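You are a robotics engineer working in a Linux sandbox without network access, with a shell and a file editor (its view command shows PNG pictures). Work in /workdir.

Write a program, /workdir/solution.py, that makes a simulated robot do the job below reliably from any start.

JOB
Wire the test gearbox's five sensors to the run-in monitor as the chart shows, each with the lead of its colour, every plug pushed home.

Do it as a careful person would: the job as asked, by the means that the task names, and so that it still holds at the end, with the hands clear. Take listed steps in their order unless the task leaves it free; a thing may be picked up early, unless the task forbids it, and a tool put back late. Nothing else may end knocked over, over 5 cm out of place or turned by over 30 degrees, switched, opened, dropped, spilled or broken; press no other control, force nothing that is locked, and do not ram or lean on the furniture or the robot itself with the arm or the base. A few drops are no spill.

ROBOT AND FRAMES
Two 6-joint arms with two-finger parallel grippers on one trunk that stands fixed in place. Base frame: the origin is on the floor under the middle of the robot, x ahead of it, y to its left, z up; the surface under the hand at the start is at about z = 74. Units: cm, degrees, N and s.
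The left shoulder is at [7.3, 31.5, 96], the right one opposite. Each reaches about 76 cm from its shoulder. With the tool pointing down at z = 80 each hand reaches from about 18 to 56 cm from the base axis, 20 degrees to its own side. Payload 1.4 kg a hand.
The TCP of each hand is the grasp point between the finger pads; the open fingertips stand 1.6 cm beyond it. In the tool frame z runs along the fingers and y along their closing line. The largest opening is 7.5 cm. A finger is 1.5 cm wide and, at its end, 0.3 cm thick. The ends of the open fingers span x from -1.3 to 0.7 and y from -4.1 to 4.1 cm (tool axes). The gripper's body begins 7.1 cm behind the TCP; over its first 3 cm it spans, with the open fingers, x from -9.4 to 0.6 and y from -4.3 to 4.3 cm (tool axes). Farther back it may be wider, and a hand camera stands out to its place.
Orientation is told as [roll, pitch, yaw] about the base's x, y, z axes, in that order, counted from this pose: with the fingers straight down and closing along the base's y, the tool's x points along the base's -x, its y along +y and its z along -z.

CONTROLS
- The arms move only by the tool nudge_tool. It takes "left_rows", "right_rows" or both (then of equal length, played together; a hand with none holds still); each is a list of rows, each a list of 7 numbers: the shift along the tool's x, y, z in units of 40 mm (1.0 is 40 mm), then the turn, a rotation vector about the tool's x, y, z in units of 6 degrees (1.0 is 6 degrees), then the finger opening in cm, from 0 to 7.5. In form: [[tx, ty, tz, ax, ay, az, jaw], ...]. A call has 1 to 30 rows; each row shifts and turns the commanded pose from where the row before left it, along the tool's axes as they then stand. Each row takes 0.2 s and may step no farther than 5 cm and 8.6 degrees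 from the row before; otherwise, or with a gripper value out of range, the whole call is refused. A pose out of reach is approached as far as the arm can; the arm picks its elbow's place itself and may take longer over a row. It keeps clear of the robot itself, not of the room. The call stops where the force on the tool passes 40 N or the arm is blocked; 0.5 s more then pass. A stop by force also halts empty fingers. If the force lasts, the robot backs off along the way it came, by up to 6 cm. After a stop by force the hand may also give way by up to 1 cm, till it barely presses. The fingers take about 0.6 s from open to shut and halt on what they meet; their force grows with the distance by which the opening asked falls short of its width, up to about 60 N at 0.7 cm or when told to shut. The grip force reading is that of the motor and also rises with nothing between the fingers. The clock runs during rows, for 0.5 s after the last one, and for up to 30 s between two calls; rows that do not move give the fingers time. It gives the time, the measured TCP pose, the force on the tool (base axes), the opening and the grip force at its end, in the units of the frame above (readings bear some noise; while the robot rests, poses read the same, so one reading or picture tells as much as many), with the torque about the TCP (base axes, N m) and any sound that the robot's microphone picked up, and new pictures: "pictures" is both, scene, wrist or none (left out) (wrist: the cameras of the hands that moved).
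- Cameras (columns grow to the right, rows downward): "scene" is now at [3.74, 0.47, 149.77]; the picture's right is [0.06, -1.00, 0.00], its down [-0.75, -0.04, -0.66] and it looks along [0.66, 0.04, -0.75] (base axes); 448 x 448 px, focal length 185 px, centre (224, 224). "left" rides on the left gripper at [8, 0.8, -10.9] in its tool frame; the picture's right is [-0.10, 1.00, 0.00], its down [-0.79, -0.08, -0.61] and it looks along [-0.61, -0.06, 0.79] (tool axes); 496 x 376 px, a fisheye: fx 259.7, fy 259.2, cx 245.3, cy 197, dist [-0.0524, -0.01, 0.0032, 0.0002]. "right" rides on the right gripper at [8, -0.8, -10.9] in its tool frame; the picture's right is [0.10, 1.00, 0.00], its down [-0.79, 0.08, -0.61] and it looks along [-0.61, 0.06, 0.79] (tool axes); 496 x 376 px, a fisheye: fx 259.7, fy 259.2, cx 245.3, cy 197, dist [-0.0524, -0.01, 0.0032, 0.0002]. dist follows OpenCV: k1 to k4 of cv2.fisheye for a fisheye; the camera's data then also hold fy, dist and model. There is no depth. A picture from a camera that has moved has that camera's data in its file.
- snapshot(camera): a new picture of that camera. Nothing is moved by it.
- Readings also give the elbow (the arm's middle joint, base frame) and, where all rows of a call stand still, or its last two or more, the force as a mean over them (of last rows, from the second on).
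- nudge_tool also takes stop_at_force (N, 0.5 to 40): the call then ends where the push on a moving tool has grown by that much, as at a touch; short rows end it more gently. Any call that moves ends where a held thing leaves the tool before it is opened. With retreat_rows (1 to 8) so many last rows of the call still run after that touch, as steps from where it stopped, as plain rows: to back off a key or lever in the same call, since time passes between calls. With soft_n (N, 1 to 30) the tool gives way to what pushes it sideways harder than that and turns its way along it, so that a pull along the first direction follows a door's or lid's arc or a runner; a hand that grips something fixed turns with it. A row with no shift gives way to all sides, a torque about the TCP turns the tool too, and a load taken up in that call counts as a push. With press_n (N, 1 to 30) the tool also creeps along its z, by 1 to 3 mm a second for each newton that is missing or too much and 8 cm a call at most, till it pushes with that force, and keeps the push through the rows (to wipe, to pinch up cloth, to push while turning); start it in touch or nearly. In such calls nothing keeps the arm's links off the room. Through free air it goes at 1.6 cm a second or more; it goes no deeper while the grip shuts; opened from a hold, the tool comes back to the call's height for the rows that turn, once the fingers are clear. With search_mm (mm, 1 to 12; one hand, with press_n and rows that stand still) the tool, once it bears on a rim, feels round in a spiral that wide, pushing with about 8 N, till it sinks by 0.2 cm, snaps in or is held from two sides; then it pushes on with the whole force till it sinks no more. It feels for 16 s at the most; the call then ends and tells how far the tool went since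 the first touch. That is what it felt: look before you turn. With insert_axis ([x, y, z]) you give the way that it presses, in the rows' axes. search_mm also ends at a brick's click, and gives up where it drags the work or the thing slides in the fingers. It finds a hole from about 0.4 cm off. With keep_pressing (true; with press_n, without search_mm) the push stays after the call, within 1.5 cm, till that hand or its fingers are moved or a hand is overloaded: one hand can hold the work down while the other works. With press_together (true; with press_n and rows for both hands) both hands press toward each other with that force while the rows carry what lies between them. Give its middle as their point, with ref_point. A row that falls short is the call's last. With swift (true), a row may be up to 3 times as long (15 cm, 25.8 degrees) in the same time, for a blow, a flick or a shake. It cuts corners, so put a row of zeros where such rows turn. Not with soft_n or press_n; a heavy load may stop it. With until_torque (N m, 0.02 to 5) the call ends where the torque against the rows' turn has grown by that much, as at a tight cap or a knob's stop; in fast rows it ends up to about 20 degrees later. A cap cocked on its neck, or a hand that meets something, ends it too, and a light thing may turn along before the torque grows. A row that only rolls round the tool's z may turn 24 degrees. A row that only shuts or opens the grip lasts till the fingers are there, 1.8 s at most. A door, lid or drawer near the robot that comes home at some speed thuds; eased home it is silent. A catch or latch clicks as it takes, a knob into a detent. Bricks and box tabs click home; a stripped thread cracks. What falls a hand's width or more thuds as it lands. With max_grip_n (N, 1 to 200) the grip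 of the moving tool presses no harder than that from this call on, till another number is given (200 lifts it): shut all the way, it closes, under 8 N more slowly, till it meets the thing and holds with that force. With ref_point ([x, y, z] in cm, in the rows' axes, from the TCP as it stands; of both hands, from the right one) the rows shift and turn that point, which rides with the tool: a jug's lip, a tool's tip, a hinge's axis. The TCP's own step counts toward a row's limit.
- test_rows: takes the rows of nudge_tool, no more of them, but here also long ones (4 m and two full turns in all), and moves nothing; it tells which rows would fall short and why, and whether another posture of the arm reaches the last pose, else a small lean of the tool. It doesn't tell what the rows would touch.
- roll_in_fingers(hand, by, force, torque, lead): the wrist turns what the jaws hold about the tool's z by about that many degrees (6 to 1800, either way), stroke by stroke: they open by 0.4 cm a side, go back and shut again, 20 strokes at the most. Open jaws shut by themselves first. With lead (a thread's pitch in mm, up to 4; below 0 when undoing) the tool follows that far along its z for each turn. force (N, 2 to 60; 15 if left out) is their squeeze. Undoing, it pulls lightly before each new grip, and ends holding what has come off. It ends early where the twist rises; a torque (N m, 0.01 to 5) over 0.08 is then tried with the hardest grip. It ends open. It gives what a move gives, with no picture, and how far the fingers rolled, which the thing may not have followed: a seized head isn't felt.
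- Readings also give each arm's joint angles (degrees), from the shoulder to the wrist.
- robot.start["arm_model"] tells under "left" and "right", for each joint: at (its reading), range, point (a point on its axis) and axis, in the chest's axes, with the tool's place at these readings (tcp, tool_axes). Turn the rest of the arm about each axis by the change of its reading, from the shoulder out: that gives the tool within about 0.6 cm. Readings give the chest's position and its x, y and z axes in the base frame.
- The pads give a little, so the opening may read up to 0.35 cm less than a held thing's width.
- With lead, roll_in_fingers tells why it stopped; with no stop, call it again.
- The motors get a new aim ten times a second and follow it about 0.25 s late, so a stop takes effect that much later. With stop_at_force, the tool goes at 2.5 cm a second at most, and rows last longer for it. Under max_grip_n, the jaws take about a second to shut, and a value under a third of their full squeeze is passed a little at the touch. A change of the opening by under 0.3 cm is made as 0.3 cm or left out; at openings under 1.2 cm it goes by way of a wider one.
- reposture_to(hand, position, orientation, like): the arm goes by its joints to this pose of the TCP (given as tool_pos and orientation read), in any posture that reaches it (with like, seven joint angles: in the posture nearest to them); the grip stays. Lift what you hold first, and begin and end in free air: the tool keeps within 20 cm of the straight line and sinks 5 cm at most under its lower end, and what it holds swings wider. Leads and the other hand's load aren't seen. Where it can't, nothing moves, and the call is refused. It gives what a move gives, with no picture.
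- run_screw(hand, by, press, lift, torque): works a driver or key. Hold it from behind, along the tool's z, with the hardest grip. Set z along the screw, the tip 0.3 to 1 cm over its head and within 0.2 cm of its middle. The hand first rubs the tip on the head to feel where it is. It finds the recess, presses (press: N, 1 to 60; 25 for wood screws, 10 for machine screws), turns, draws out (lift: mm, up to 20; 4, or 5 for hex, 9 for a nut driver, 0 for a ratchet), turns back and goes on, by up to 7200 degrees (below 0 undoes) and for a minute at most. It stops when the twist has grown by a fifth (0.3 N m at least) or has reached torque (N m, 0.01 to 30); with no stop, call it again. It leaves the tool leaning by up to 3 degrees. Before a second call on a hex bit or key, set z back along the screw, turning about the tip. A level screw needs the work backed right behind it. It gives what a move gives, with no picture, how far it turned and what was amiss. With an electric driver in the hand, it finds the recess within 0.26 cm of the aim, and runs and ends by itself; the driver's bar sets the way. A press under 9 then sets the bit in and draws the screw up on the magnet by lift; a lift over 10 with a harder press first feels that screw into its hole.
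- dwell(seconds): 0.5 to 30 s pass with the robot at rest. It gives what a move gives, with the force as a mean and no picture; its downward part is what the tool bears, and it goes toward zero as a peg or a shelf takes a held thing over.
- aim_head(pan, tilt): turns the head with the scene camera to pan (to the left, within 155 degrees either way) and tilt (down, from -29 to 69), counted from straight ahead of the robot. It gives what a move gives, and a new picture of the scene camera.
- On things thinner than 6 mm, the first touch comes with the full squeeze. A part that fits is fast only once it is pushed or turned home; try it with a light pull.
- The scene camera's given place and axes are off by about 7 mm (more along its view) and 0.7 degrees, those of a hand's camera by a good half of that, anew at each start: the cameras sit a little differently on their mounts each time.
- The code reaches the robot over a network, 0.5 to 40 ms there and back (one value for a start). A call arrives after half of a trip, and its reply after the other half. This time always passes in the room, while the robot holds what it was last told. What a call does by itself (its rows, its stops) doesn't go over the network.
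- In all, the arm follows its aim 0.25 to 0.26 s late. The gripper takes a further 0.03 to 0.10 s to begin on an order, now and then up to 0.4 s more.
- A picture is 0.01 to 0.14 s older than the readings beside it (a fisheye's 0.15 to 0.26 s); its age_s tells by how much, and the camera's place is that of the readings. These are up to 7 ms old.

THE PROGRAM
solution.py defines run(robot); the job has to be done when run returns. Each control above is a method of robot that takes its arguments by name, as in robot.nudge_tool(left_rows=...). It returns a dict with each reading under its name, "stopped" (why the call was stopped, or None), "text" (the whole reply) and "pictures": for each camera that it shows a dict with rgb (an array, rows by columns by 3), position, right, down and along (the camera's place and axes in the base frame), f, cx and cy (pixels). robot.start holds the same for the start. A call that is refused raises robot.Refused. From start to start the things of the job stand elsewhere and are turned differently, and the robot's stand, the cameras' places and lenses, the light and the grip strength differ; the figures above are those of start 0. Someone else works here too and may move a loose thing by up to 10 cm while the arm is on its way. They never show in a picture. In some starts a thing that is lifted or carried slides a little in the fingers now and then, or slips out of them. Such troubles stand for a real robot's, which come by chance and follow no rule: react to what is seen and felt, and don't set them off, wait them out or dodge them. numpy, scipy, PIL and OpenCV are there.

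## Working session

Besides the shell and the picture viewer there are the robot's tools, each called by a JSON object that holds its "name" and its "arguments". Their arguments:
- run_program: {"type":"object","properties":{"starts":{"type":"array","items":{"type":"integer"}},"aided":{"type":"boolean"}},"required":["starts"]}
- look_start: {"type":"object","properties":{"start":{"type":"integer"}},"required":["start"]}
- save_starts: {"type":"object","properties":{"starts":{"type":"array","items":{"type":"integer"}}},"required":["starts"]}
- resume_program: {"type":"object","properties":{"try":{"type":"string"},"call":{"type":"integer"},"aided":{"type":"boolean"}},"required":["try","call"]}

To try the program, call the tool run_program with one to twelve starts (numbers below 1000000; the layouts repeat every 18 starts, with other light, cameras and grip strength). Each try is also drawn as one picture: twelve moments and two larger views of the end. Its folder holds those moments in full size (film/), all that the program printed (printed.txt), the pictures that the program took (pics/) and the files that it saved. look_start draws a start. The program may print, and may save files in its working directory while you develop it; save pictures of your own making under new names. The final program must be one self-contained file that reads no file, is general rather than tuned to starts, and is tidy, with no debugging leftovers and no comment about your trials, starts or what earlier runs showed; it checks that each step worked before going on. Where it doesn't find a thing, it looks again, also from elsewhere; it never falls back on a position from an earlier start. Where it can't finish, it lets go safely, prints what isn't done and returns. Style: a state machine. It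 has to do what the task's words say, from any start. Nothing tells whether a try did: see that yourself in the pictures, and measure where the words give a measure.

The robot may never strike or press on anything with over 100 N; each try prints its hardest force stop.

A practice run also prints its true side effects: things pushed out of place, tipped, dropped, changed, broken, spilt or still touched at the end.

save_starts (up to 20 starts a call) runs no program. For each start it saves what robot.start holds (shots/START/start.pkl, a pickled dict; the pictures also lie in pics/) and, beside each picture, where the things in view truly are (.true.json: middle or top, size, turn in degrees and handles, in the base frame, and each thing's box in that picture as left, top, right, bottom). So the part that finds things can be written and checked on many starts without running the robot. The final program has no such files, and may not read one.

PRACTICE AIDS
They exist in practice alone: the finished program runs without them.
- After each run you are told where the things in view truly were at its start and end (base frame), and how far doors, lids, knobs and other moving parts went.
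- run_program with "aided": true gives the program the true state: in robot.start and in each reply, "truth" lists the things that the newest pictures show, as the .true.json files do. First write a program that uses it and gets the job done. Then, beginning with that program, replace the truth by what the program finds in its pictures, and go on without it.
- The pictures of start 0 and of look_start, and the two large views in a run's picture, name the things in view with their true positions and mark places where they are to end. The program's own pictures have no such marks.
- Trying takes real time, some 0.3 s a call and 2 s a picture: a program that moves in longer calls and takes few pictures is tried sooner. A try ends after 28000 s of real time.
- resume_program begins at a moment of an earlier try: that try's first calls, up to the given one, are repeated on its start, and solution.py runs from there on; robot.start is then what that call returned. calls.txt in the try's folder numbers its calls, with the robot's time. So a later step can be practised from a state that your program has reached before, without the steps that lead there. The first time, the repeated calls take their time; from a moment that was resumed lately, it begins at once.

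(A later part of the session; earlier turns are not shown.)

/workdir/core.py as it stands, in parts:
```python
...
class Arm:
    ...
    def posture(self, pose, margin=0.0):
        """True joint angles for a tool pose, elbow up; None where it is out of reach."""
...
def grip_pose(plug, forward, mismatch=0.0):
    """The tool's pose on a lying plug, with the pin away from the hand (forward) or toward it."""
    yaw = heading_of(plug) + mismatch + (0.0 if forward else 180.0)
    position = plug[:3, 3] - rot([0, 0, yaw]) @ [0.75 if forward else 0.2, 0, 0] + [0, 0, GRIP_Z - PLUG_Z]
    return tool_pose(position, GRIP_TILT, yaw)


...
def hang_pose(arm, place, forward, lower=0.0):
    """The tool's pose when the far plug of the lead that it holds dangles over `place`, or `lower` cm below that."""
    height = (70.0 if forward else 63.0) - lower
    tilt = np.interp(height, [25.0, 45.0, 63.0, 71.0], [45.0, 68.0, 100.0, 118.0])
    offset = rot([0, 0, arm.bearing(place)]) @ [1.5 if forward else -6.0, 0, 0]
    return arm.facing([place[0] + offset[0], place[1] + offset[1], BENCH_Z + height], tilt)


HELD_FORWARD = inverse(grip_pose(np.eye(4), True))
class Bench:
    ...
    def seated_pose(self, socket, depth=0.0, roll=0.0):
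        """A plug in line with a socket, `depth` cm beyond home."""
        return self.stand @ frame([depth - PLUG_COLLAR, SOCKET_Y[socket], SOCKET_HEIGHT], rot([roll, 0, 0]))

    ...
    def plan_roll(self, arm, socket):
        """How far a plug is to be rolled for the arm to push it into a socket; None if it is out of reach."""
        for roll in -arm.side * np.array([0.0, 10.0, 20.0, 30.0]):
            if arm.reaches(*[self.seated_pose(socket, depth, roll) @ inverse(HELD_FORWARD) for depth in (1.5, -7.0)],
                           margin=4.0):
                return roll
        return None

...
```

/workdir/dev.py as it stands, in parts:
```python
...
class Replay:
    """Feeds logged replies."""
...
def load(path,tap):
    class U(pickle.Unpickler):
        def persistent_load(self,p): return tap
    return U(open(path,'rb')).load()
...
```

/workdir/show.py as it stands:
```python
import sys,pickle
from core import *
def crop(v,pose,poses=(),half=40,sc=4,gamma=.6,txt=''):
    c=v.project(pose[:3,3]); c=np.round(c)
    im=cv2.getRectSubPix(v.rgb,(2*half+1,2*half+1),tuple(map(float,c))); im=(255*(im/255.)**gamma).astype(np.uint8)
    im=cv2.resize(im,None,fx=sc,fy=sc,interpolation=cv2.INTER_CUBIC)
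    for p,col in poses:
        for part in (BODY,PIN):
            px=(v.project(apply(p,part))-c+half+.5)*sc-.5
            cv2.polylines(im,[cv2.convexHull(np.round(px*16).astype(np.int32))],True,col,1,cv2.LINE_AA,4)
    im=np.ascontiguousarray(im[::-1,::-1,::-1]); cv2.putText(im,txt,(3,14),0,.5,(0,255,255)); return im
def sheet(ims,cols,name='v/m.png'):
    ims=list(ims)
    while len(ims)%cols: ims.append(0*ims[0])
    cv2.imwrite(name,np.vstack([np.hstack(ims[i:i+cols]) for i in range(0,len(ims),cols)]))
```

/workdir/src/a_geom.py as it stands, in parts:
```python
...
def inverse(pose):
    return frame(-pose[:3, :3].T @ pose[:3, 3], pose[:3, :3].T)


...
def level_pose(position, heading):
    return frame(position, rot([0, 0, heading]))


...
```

View /workdir/v/m.png

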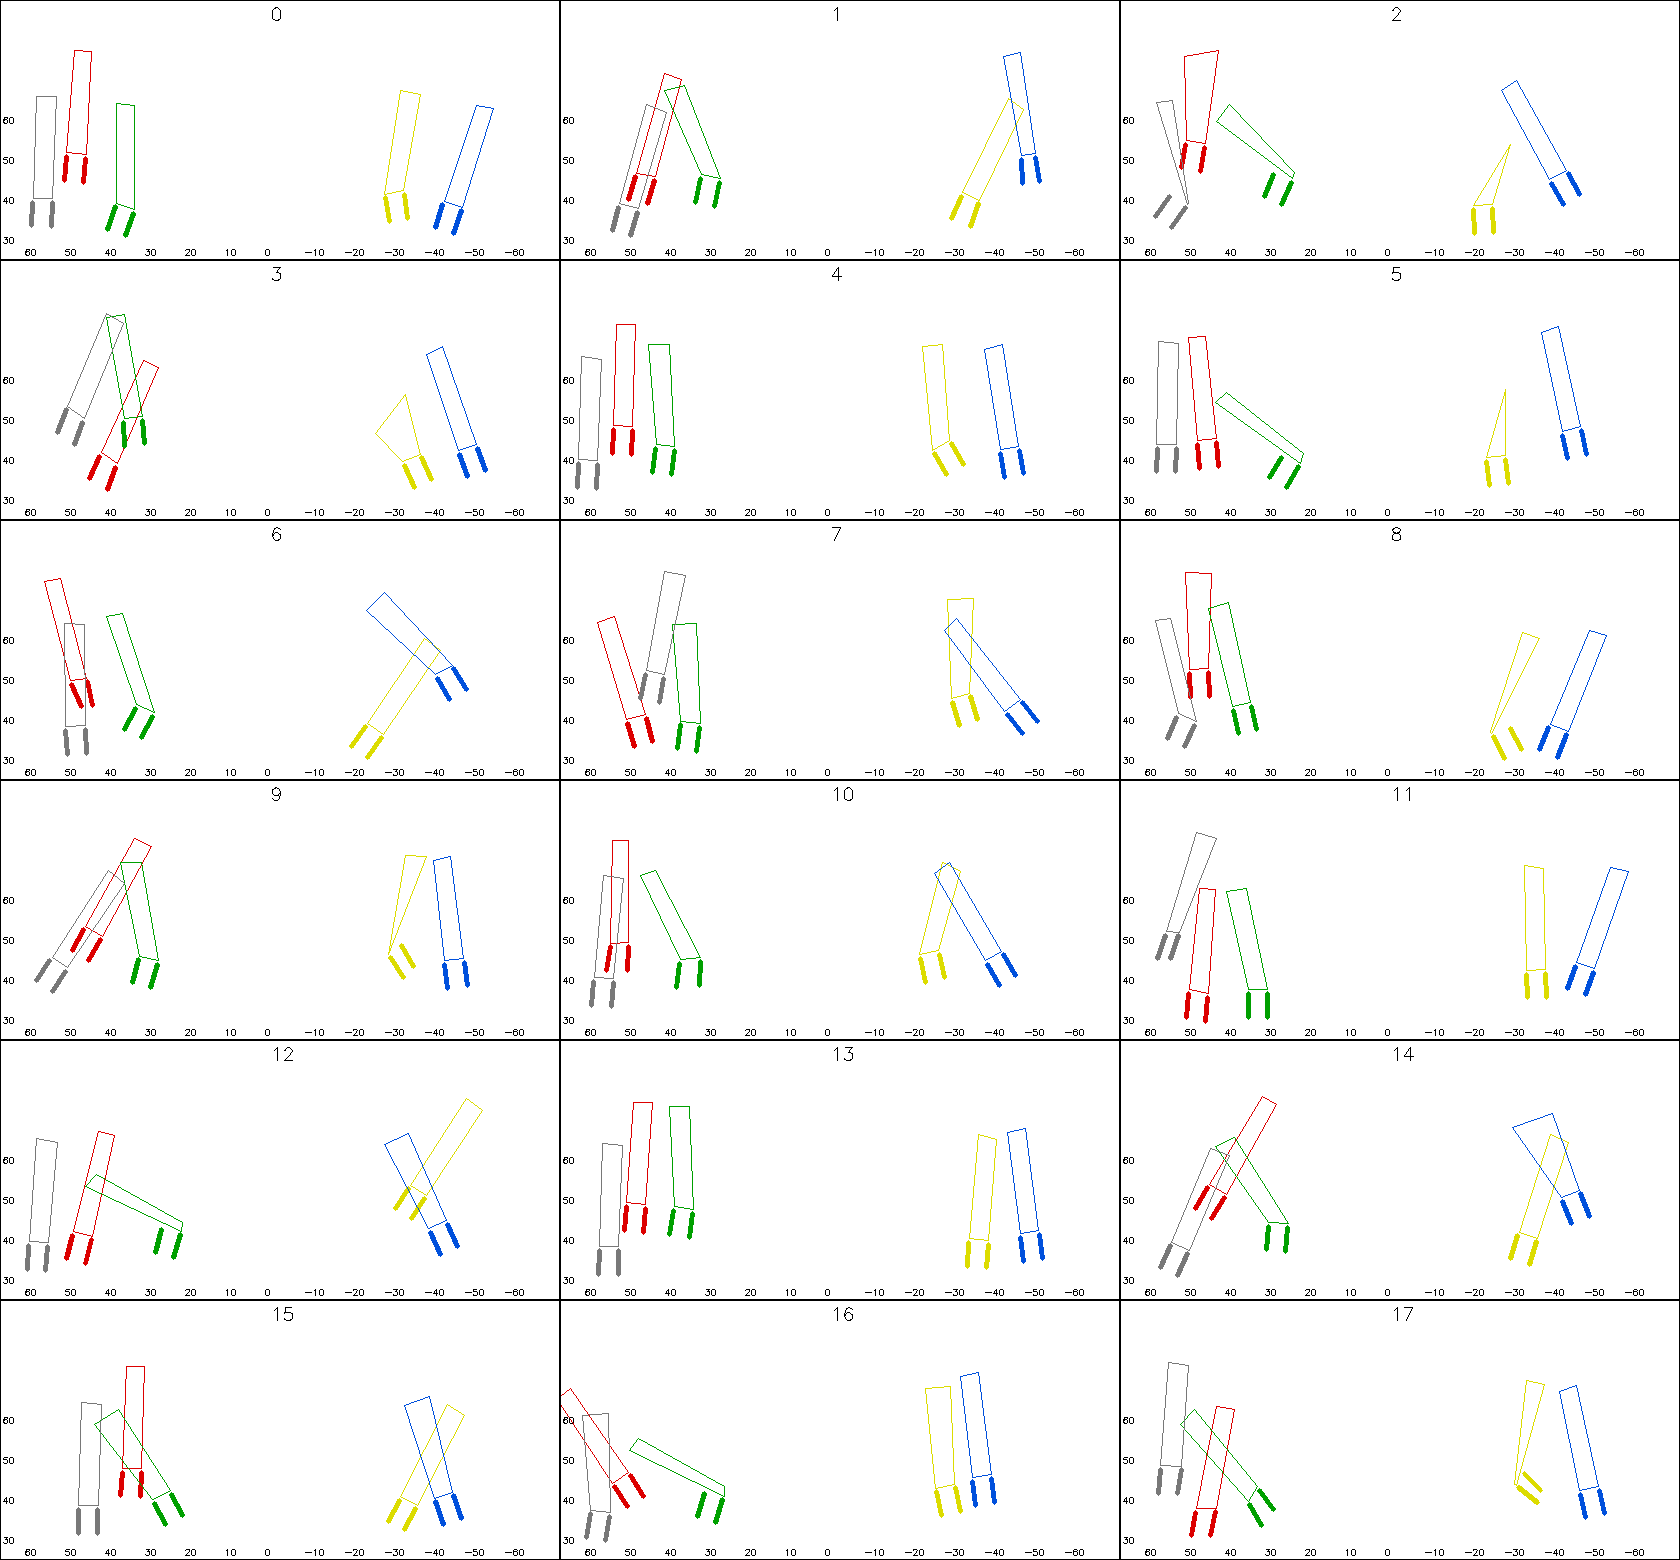

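```bash
cd /workdir; cat > v5.py <<'E'
import sys,time; sys.path.insert(0,'/workdir')
from show import *
from dev import *
R=Replay('runs/022_start0'); import glob
ck=sorted(glob.glob('runs/022_start0/ck/*'))[3]; print(ck)
job=load(ck,R); L,Rr=job.arms; b=job.bench
print(L.chain.low,L.chain.high)
for y in (0,-10,-14,-18,-22,-27):
    out=[]
    for h in (-150,-120,-90,-60,-30,0,30):
        g=grip_pose(level_pose([38,y,74.75],h),True); a=L.posture(g)
        out.append('   -' if a is None else f'{a[2]:4.0f}')
    p=hang_pose(L,np.array([38,y-5,0]),True); a=L.posture(p); p=hang_pose(L,np.array([38,y-5,0]),False); a2=L.posture(p)
    print(y,*out,'hang',None if a is None else a[2].round(),None if a2 is None else a2[2].round())
for y in (40,50,56,60):
    out=[]
    for h in (-60,-30,0,30,60,90,120,150):
        g=grip_pose(level_pose([38,y,74.75],h),True); a=L.posture(g)
        out.append('   -' if a is None else f'{a[2]:4.0f}')
    p=hang_pose(L,np.array([38,y+5,0]),True); a=L.posture(p); print(y,*out,'hang',None if a is None else a[2].round())
for s in range(10): print(s,[ (b.plan_roll(a,s), None if b.plan_roll(a,s) is None else a.posture(b.seated_pose(s,0,b.plan_roll(a,s))@inverse(HELD_FORWARD)).round()) for a in job.arms])
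E
python v5.py; sed -n 1,80p runs/022_start0/dev.txt | cut -c1-200 | head -50
```

```text
runs/022_start0/ck/0053_find_plug.pkl
[-148.  -88.    2.  -88.    2. -118.] [173. 118. 175.  88. 178. 118.]
0    -   90  116  128  129  118   94 hang 59.0 78.0
-10    -   71   99  109  106   90   51 hang None 62.0
-14    -   60   90  100   95   75    - hang None 52.0
-18    -   42   78   88   83   56    - hang None 36.0
-22    -    -   65   75   67    -    - hang None None
-27    -    -   36   52   34    -    - hang None None
40  119  141  154  155  144  123    -    - hang 81.0
50   95  121  139  146  141  124   99    - hang 74.0
56    -  106  127  136  134  120   94    - hang 66.0
60    -   94  118  129  128  116   90    - hang 59.0
0 [(np.float64(-0.0), array([  4.,  22., 136., -23.,  92.,   2.])), (None, None)]
1 [(np.float64(-0.0), array([ 13.,  23., 134., -22.,  99.,   9.])), (np.float64(20.0), array([ 56.,  72.,  43.,  24., 118.,  55.]))]
2 [(np.float64(-0.0), array([ 22.,  25., 130., -18., 105.,  15.])), (np.float64(10.0), array([ 55.,  65.,  55.,  25., 121.,  50.]))]
3 [(np.float64(-0.0), array([ 30.,  29., 123., -13., 110.,  22.])), (np.float64(0.0), array([ 53.,  59.,  65.,  26., 125.,  44.]))]
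4 [(np.float64(-0.0), array([ 38.,  34., 114.,  -6., 115.,  28.])), (np.float64(0.0), array([ 49.,  49.,  85.,  14., 123.,  40.]))]
5 [(np.float64(-0.0), array([ 47.,  44.,  94.,   7., 120.,  36.])), (np.float64(0.0), array([ 41.,  37., 108.,  -1., 118.,  32.]))]
6 [(np.float64(-0.0), array([ 51.,  52.,  79.,  17., 123.,  40.])), (np.float64(0.0), array([ 35.,  31., 118.,  -9., 114.,  27.]))]
7 [(np.float64(-0.0), array([ 55.,  62.,  58.,  29., 125.,  44.])), (np.float64(0.0), array([ 28.,  27., 127., -15., 110.,  21.]))]
8 [(np.float64(-10.0), array([ 56.,  68.,  49.,  28., 121.,  49.])), (np.float64(0.0), array([ 20.,  24., 133., -19., 105.,  15.]))]
9 [(np.float64(-20.0), array([ 57.,  76.,  36.,  27., 117.,  54.])), (np.float64(0.0), array([ 11.,  21., 137., -23.,  99.,   9.]))]
21 calibrated left 5 22.00 [48.45 -3.31 -0.59]
24 survey 34.00 {red:[<50.3,51.1,74.75,174>,<49.9,46.3,74.75,175>] green:[<37.7,39.4,74.75,160>,<36.1,34.9,74.75,160>] white:[<39.0,59.5,74.75,177>,<38.8,54.8,74.75,177>]}
27 survey 52.00 {red:[<50.2,46.7,74.75,176>] green:[<37.5,39.7,74.75,160>,<35.8,35.3,74.75,161>] white:[<38.7,60.0,74.75,177>,<38.5,55.1,74.75,176>]}
46 calibrated right 5 22.00 [48.18 -3.26 -0.95]
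49 survey -24.00 {yellow:[<38.8,-28.5,74.75,-170>,<39.5,-33.2,74.75,-171>] blue:[<36.8,-42.2,74.75,162>,<35.2,-46.6,74.75,163>]}
52 survey -42.00 {yellow:[<39.1,-34.0,74.75,-172>,<38.3,-29.4,74.75,-172>] blue:[<34.9,-47.4,74.75,161>,<36.3,-42.9,74.75,161>]}
53 lead yellow [[-99.00,yellow],[2.43,red],[1.37,blue],[1.83,green],[1.05,white]]
56 survey -25.88 {yellow:[<39.6,-33.3,74.75,-170>,<38.9,-28.7,74.75,-171>]}
59 hover <39.1,-28.8,74.75,-173> 0.70 0.00
62 low <40.3,-28.6,74.65,-174> 0.58  T [37.6, -28.8, 74.7]/-171/90 [38.4, -33.5, 74.7]/-171/90
67 !! yellow, take_plug: stopped in row 1 (right hand): the force on the tool passed its limit at 40 N (the readings are from after the stop); the commanded pose is now the measured one
73 survey -20.55 {yellow:[<38.9,-28.8,74.75,-170>,<39.5,-33.3,74.75,-171>]}
76 hover <39.2,-29.1,74.75,-172> 0.69 0.00
79 low <40.5,-28.8,74.59,-173> 0.60  T [37.7, -29.1, 74.7]/-170/90 [38.4, -33.5, 74.7]/-171/90
84 !! yellow, take_plug: stopped in row 1 (right hand): the force on the tool passed its limit at 40 N (the readings are from after the stop); the commanded pose is now the measured one
90 survey -20.73 {yellow:[<39.8,-28.7,74.75,-169>,<39.5,-33.2,74.75,-171>]}
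93 hover <40.1,-28.9,74.75,-170> 0.70 0.00
96 low <41.4,-28.7,74.60,-172> 0.58  T [38.6, -29.0, 74.7]/-169/90 [38.4, -33.5, 74.7]/-171/90
101 !! yellow, take_plug: stopped in row 1 (right hand): the force on the tool passed its limit at 40 N (the readings are from after the stop); the commanded pose is now the measured one
107 survey -20.57 {yellow:[<40.4,-28.7,74.75,-168>,<39.4,-33.2,74.75,-171>]}
110 hover <40.7,-29.0,74.75,-170> 0.68 0.00
113 low <42.0,-28.7,74.65,-172> 0.58  T [39.3, -29.0, 74.7]/-167/90 [38.4, -33.5, 74.7]/-171/90
116 gripped 1.32 [-0.    0.02  0.07] False False
116 spot <37.9,-23.1,74.75,-83> None 0.71
118 hung
119 over spot  T [30.7, -28.2, 133.2]/-175/35 [40.3, -24.9, 81.1]/-30/12
121 laid  T [28.4, -9.5, 107.5]/-135/79 [37.5, -29.7, 74.7]/69/90
124 set down  T [34.7, 15.2, 74.7]/-124/90 [36.8, -28.5, 74.7]/60/90
128 survey -25.00 {yellow:[<37.0,-27.4,74.75,-120>]}
132 hover <37.5,-29.4,74.75,-121> 0.74 24.00
132 !! yellow, take_plug: the plug cannot be gripped as it lies
139 survey -19.28 {yellow:[<37.0,-27.2,74.75,-120>]}
143 hover <37.4,-29.7,74.75,-122> 0.71 24.00
143 !! yellow, take_plug: the plug cannot be gripped as it lies
150 survey -19.12 {yellow:[<37.1,-27.2,74.75,-120>]}
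154 hover <37.4,-29.5,74.75,-121> 0.73 24.00
154 !! yellow, take_plug: the plug cannot be gripped as it lies
161 survey -19.12 {yellow:[<37.0,-27.2,74.75,-121>]}
165 hover <37.4,-29.6,74.75,-122> 0.72 24.00
165 !! yellow, take_plug: the plug cannot be gripped as it lies
172 survey -19.12 {yellow:[<37.0,-27.2,74.75,-120>]}
176 hover <37.4,-29.7,74.75,-121> 0.72 24.00
176 !! yellow, take_plug: the plug cannot be gripped as it lies
183 survey -19.12 {yellow:[<37.0,-27.2,74.75,-120>]}
187 hover <37.4,-29.7,74.75,-121> 0.71 24.00
187 !! yellow, take_plug: the plug cannot be gripped as it lies
194 survey -19.08 {yellow:[<37.0,-27.2,74.75,-121>]}
198 hover <37.4,-29.5,74.75,-122> 0.73 24.00
198 !! yellow, take_plug: the plug cannot be gripped as it lies
205 survey -19.07 {yellow:[<37.0,-27.2,74.75,-121>]}
```

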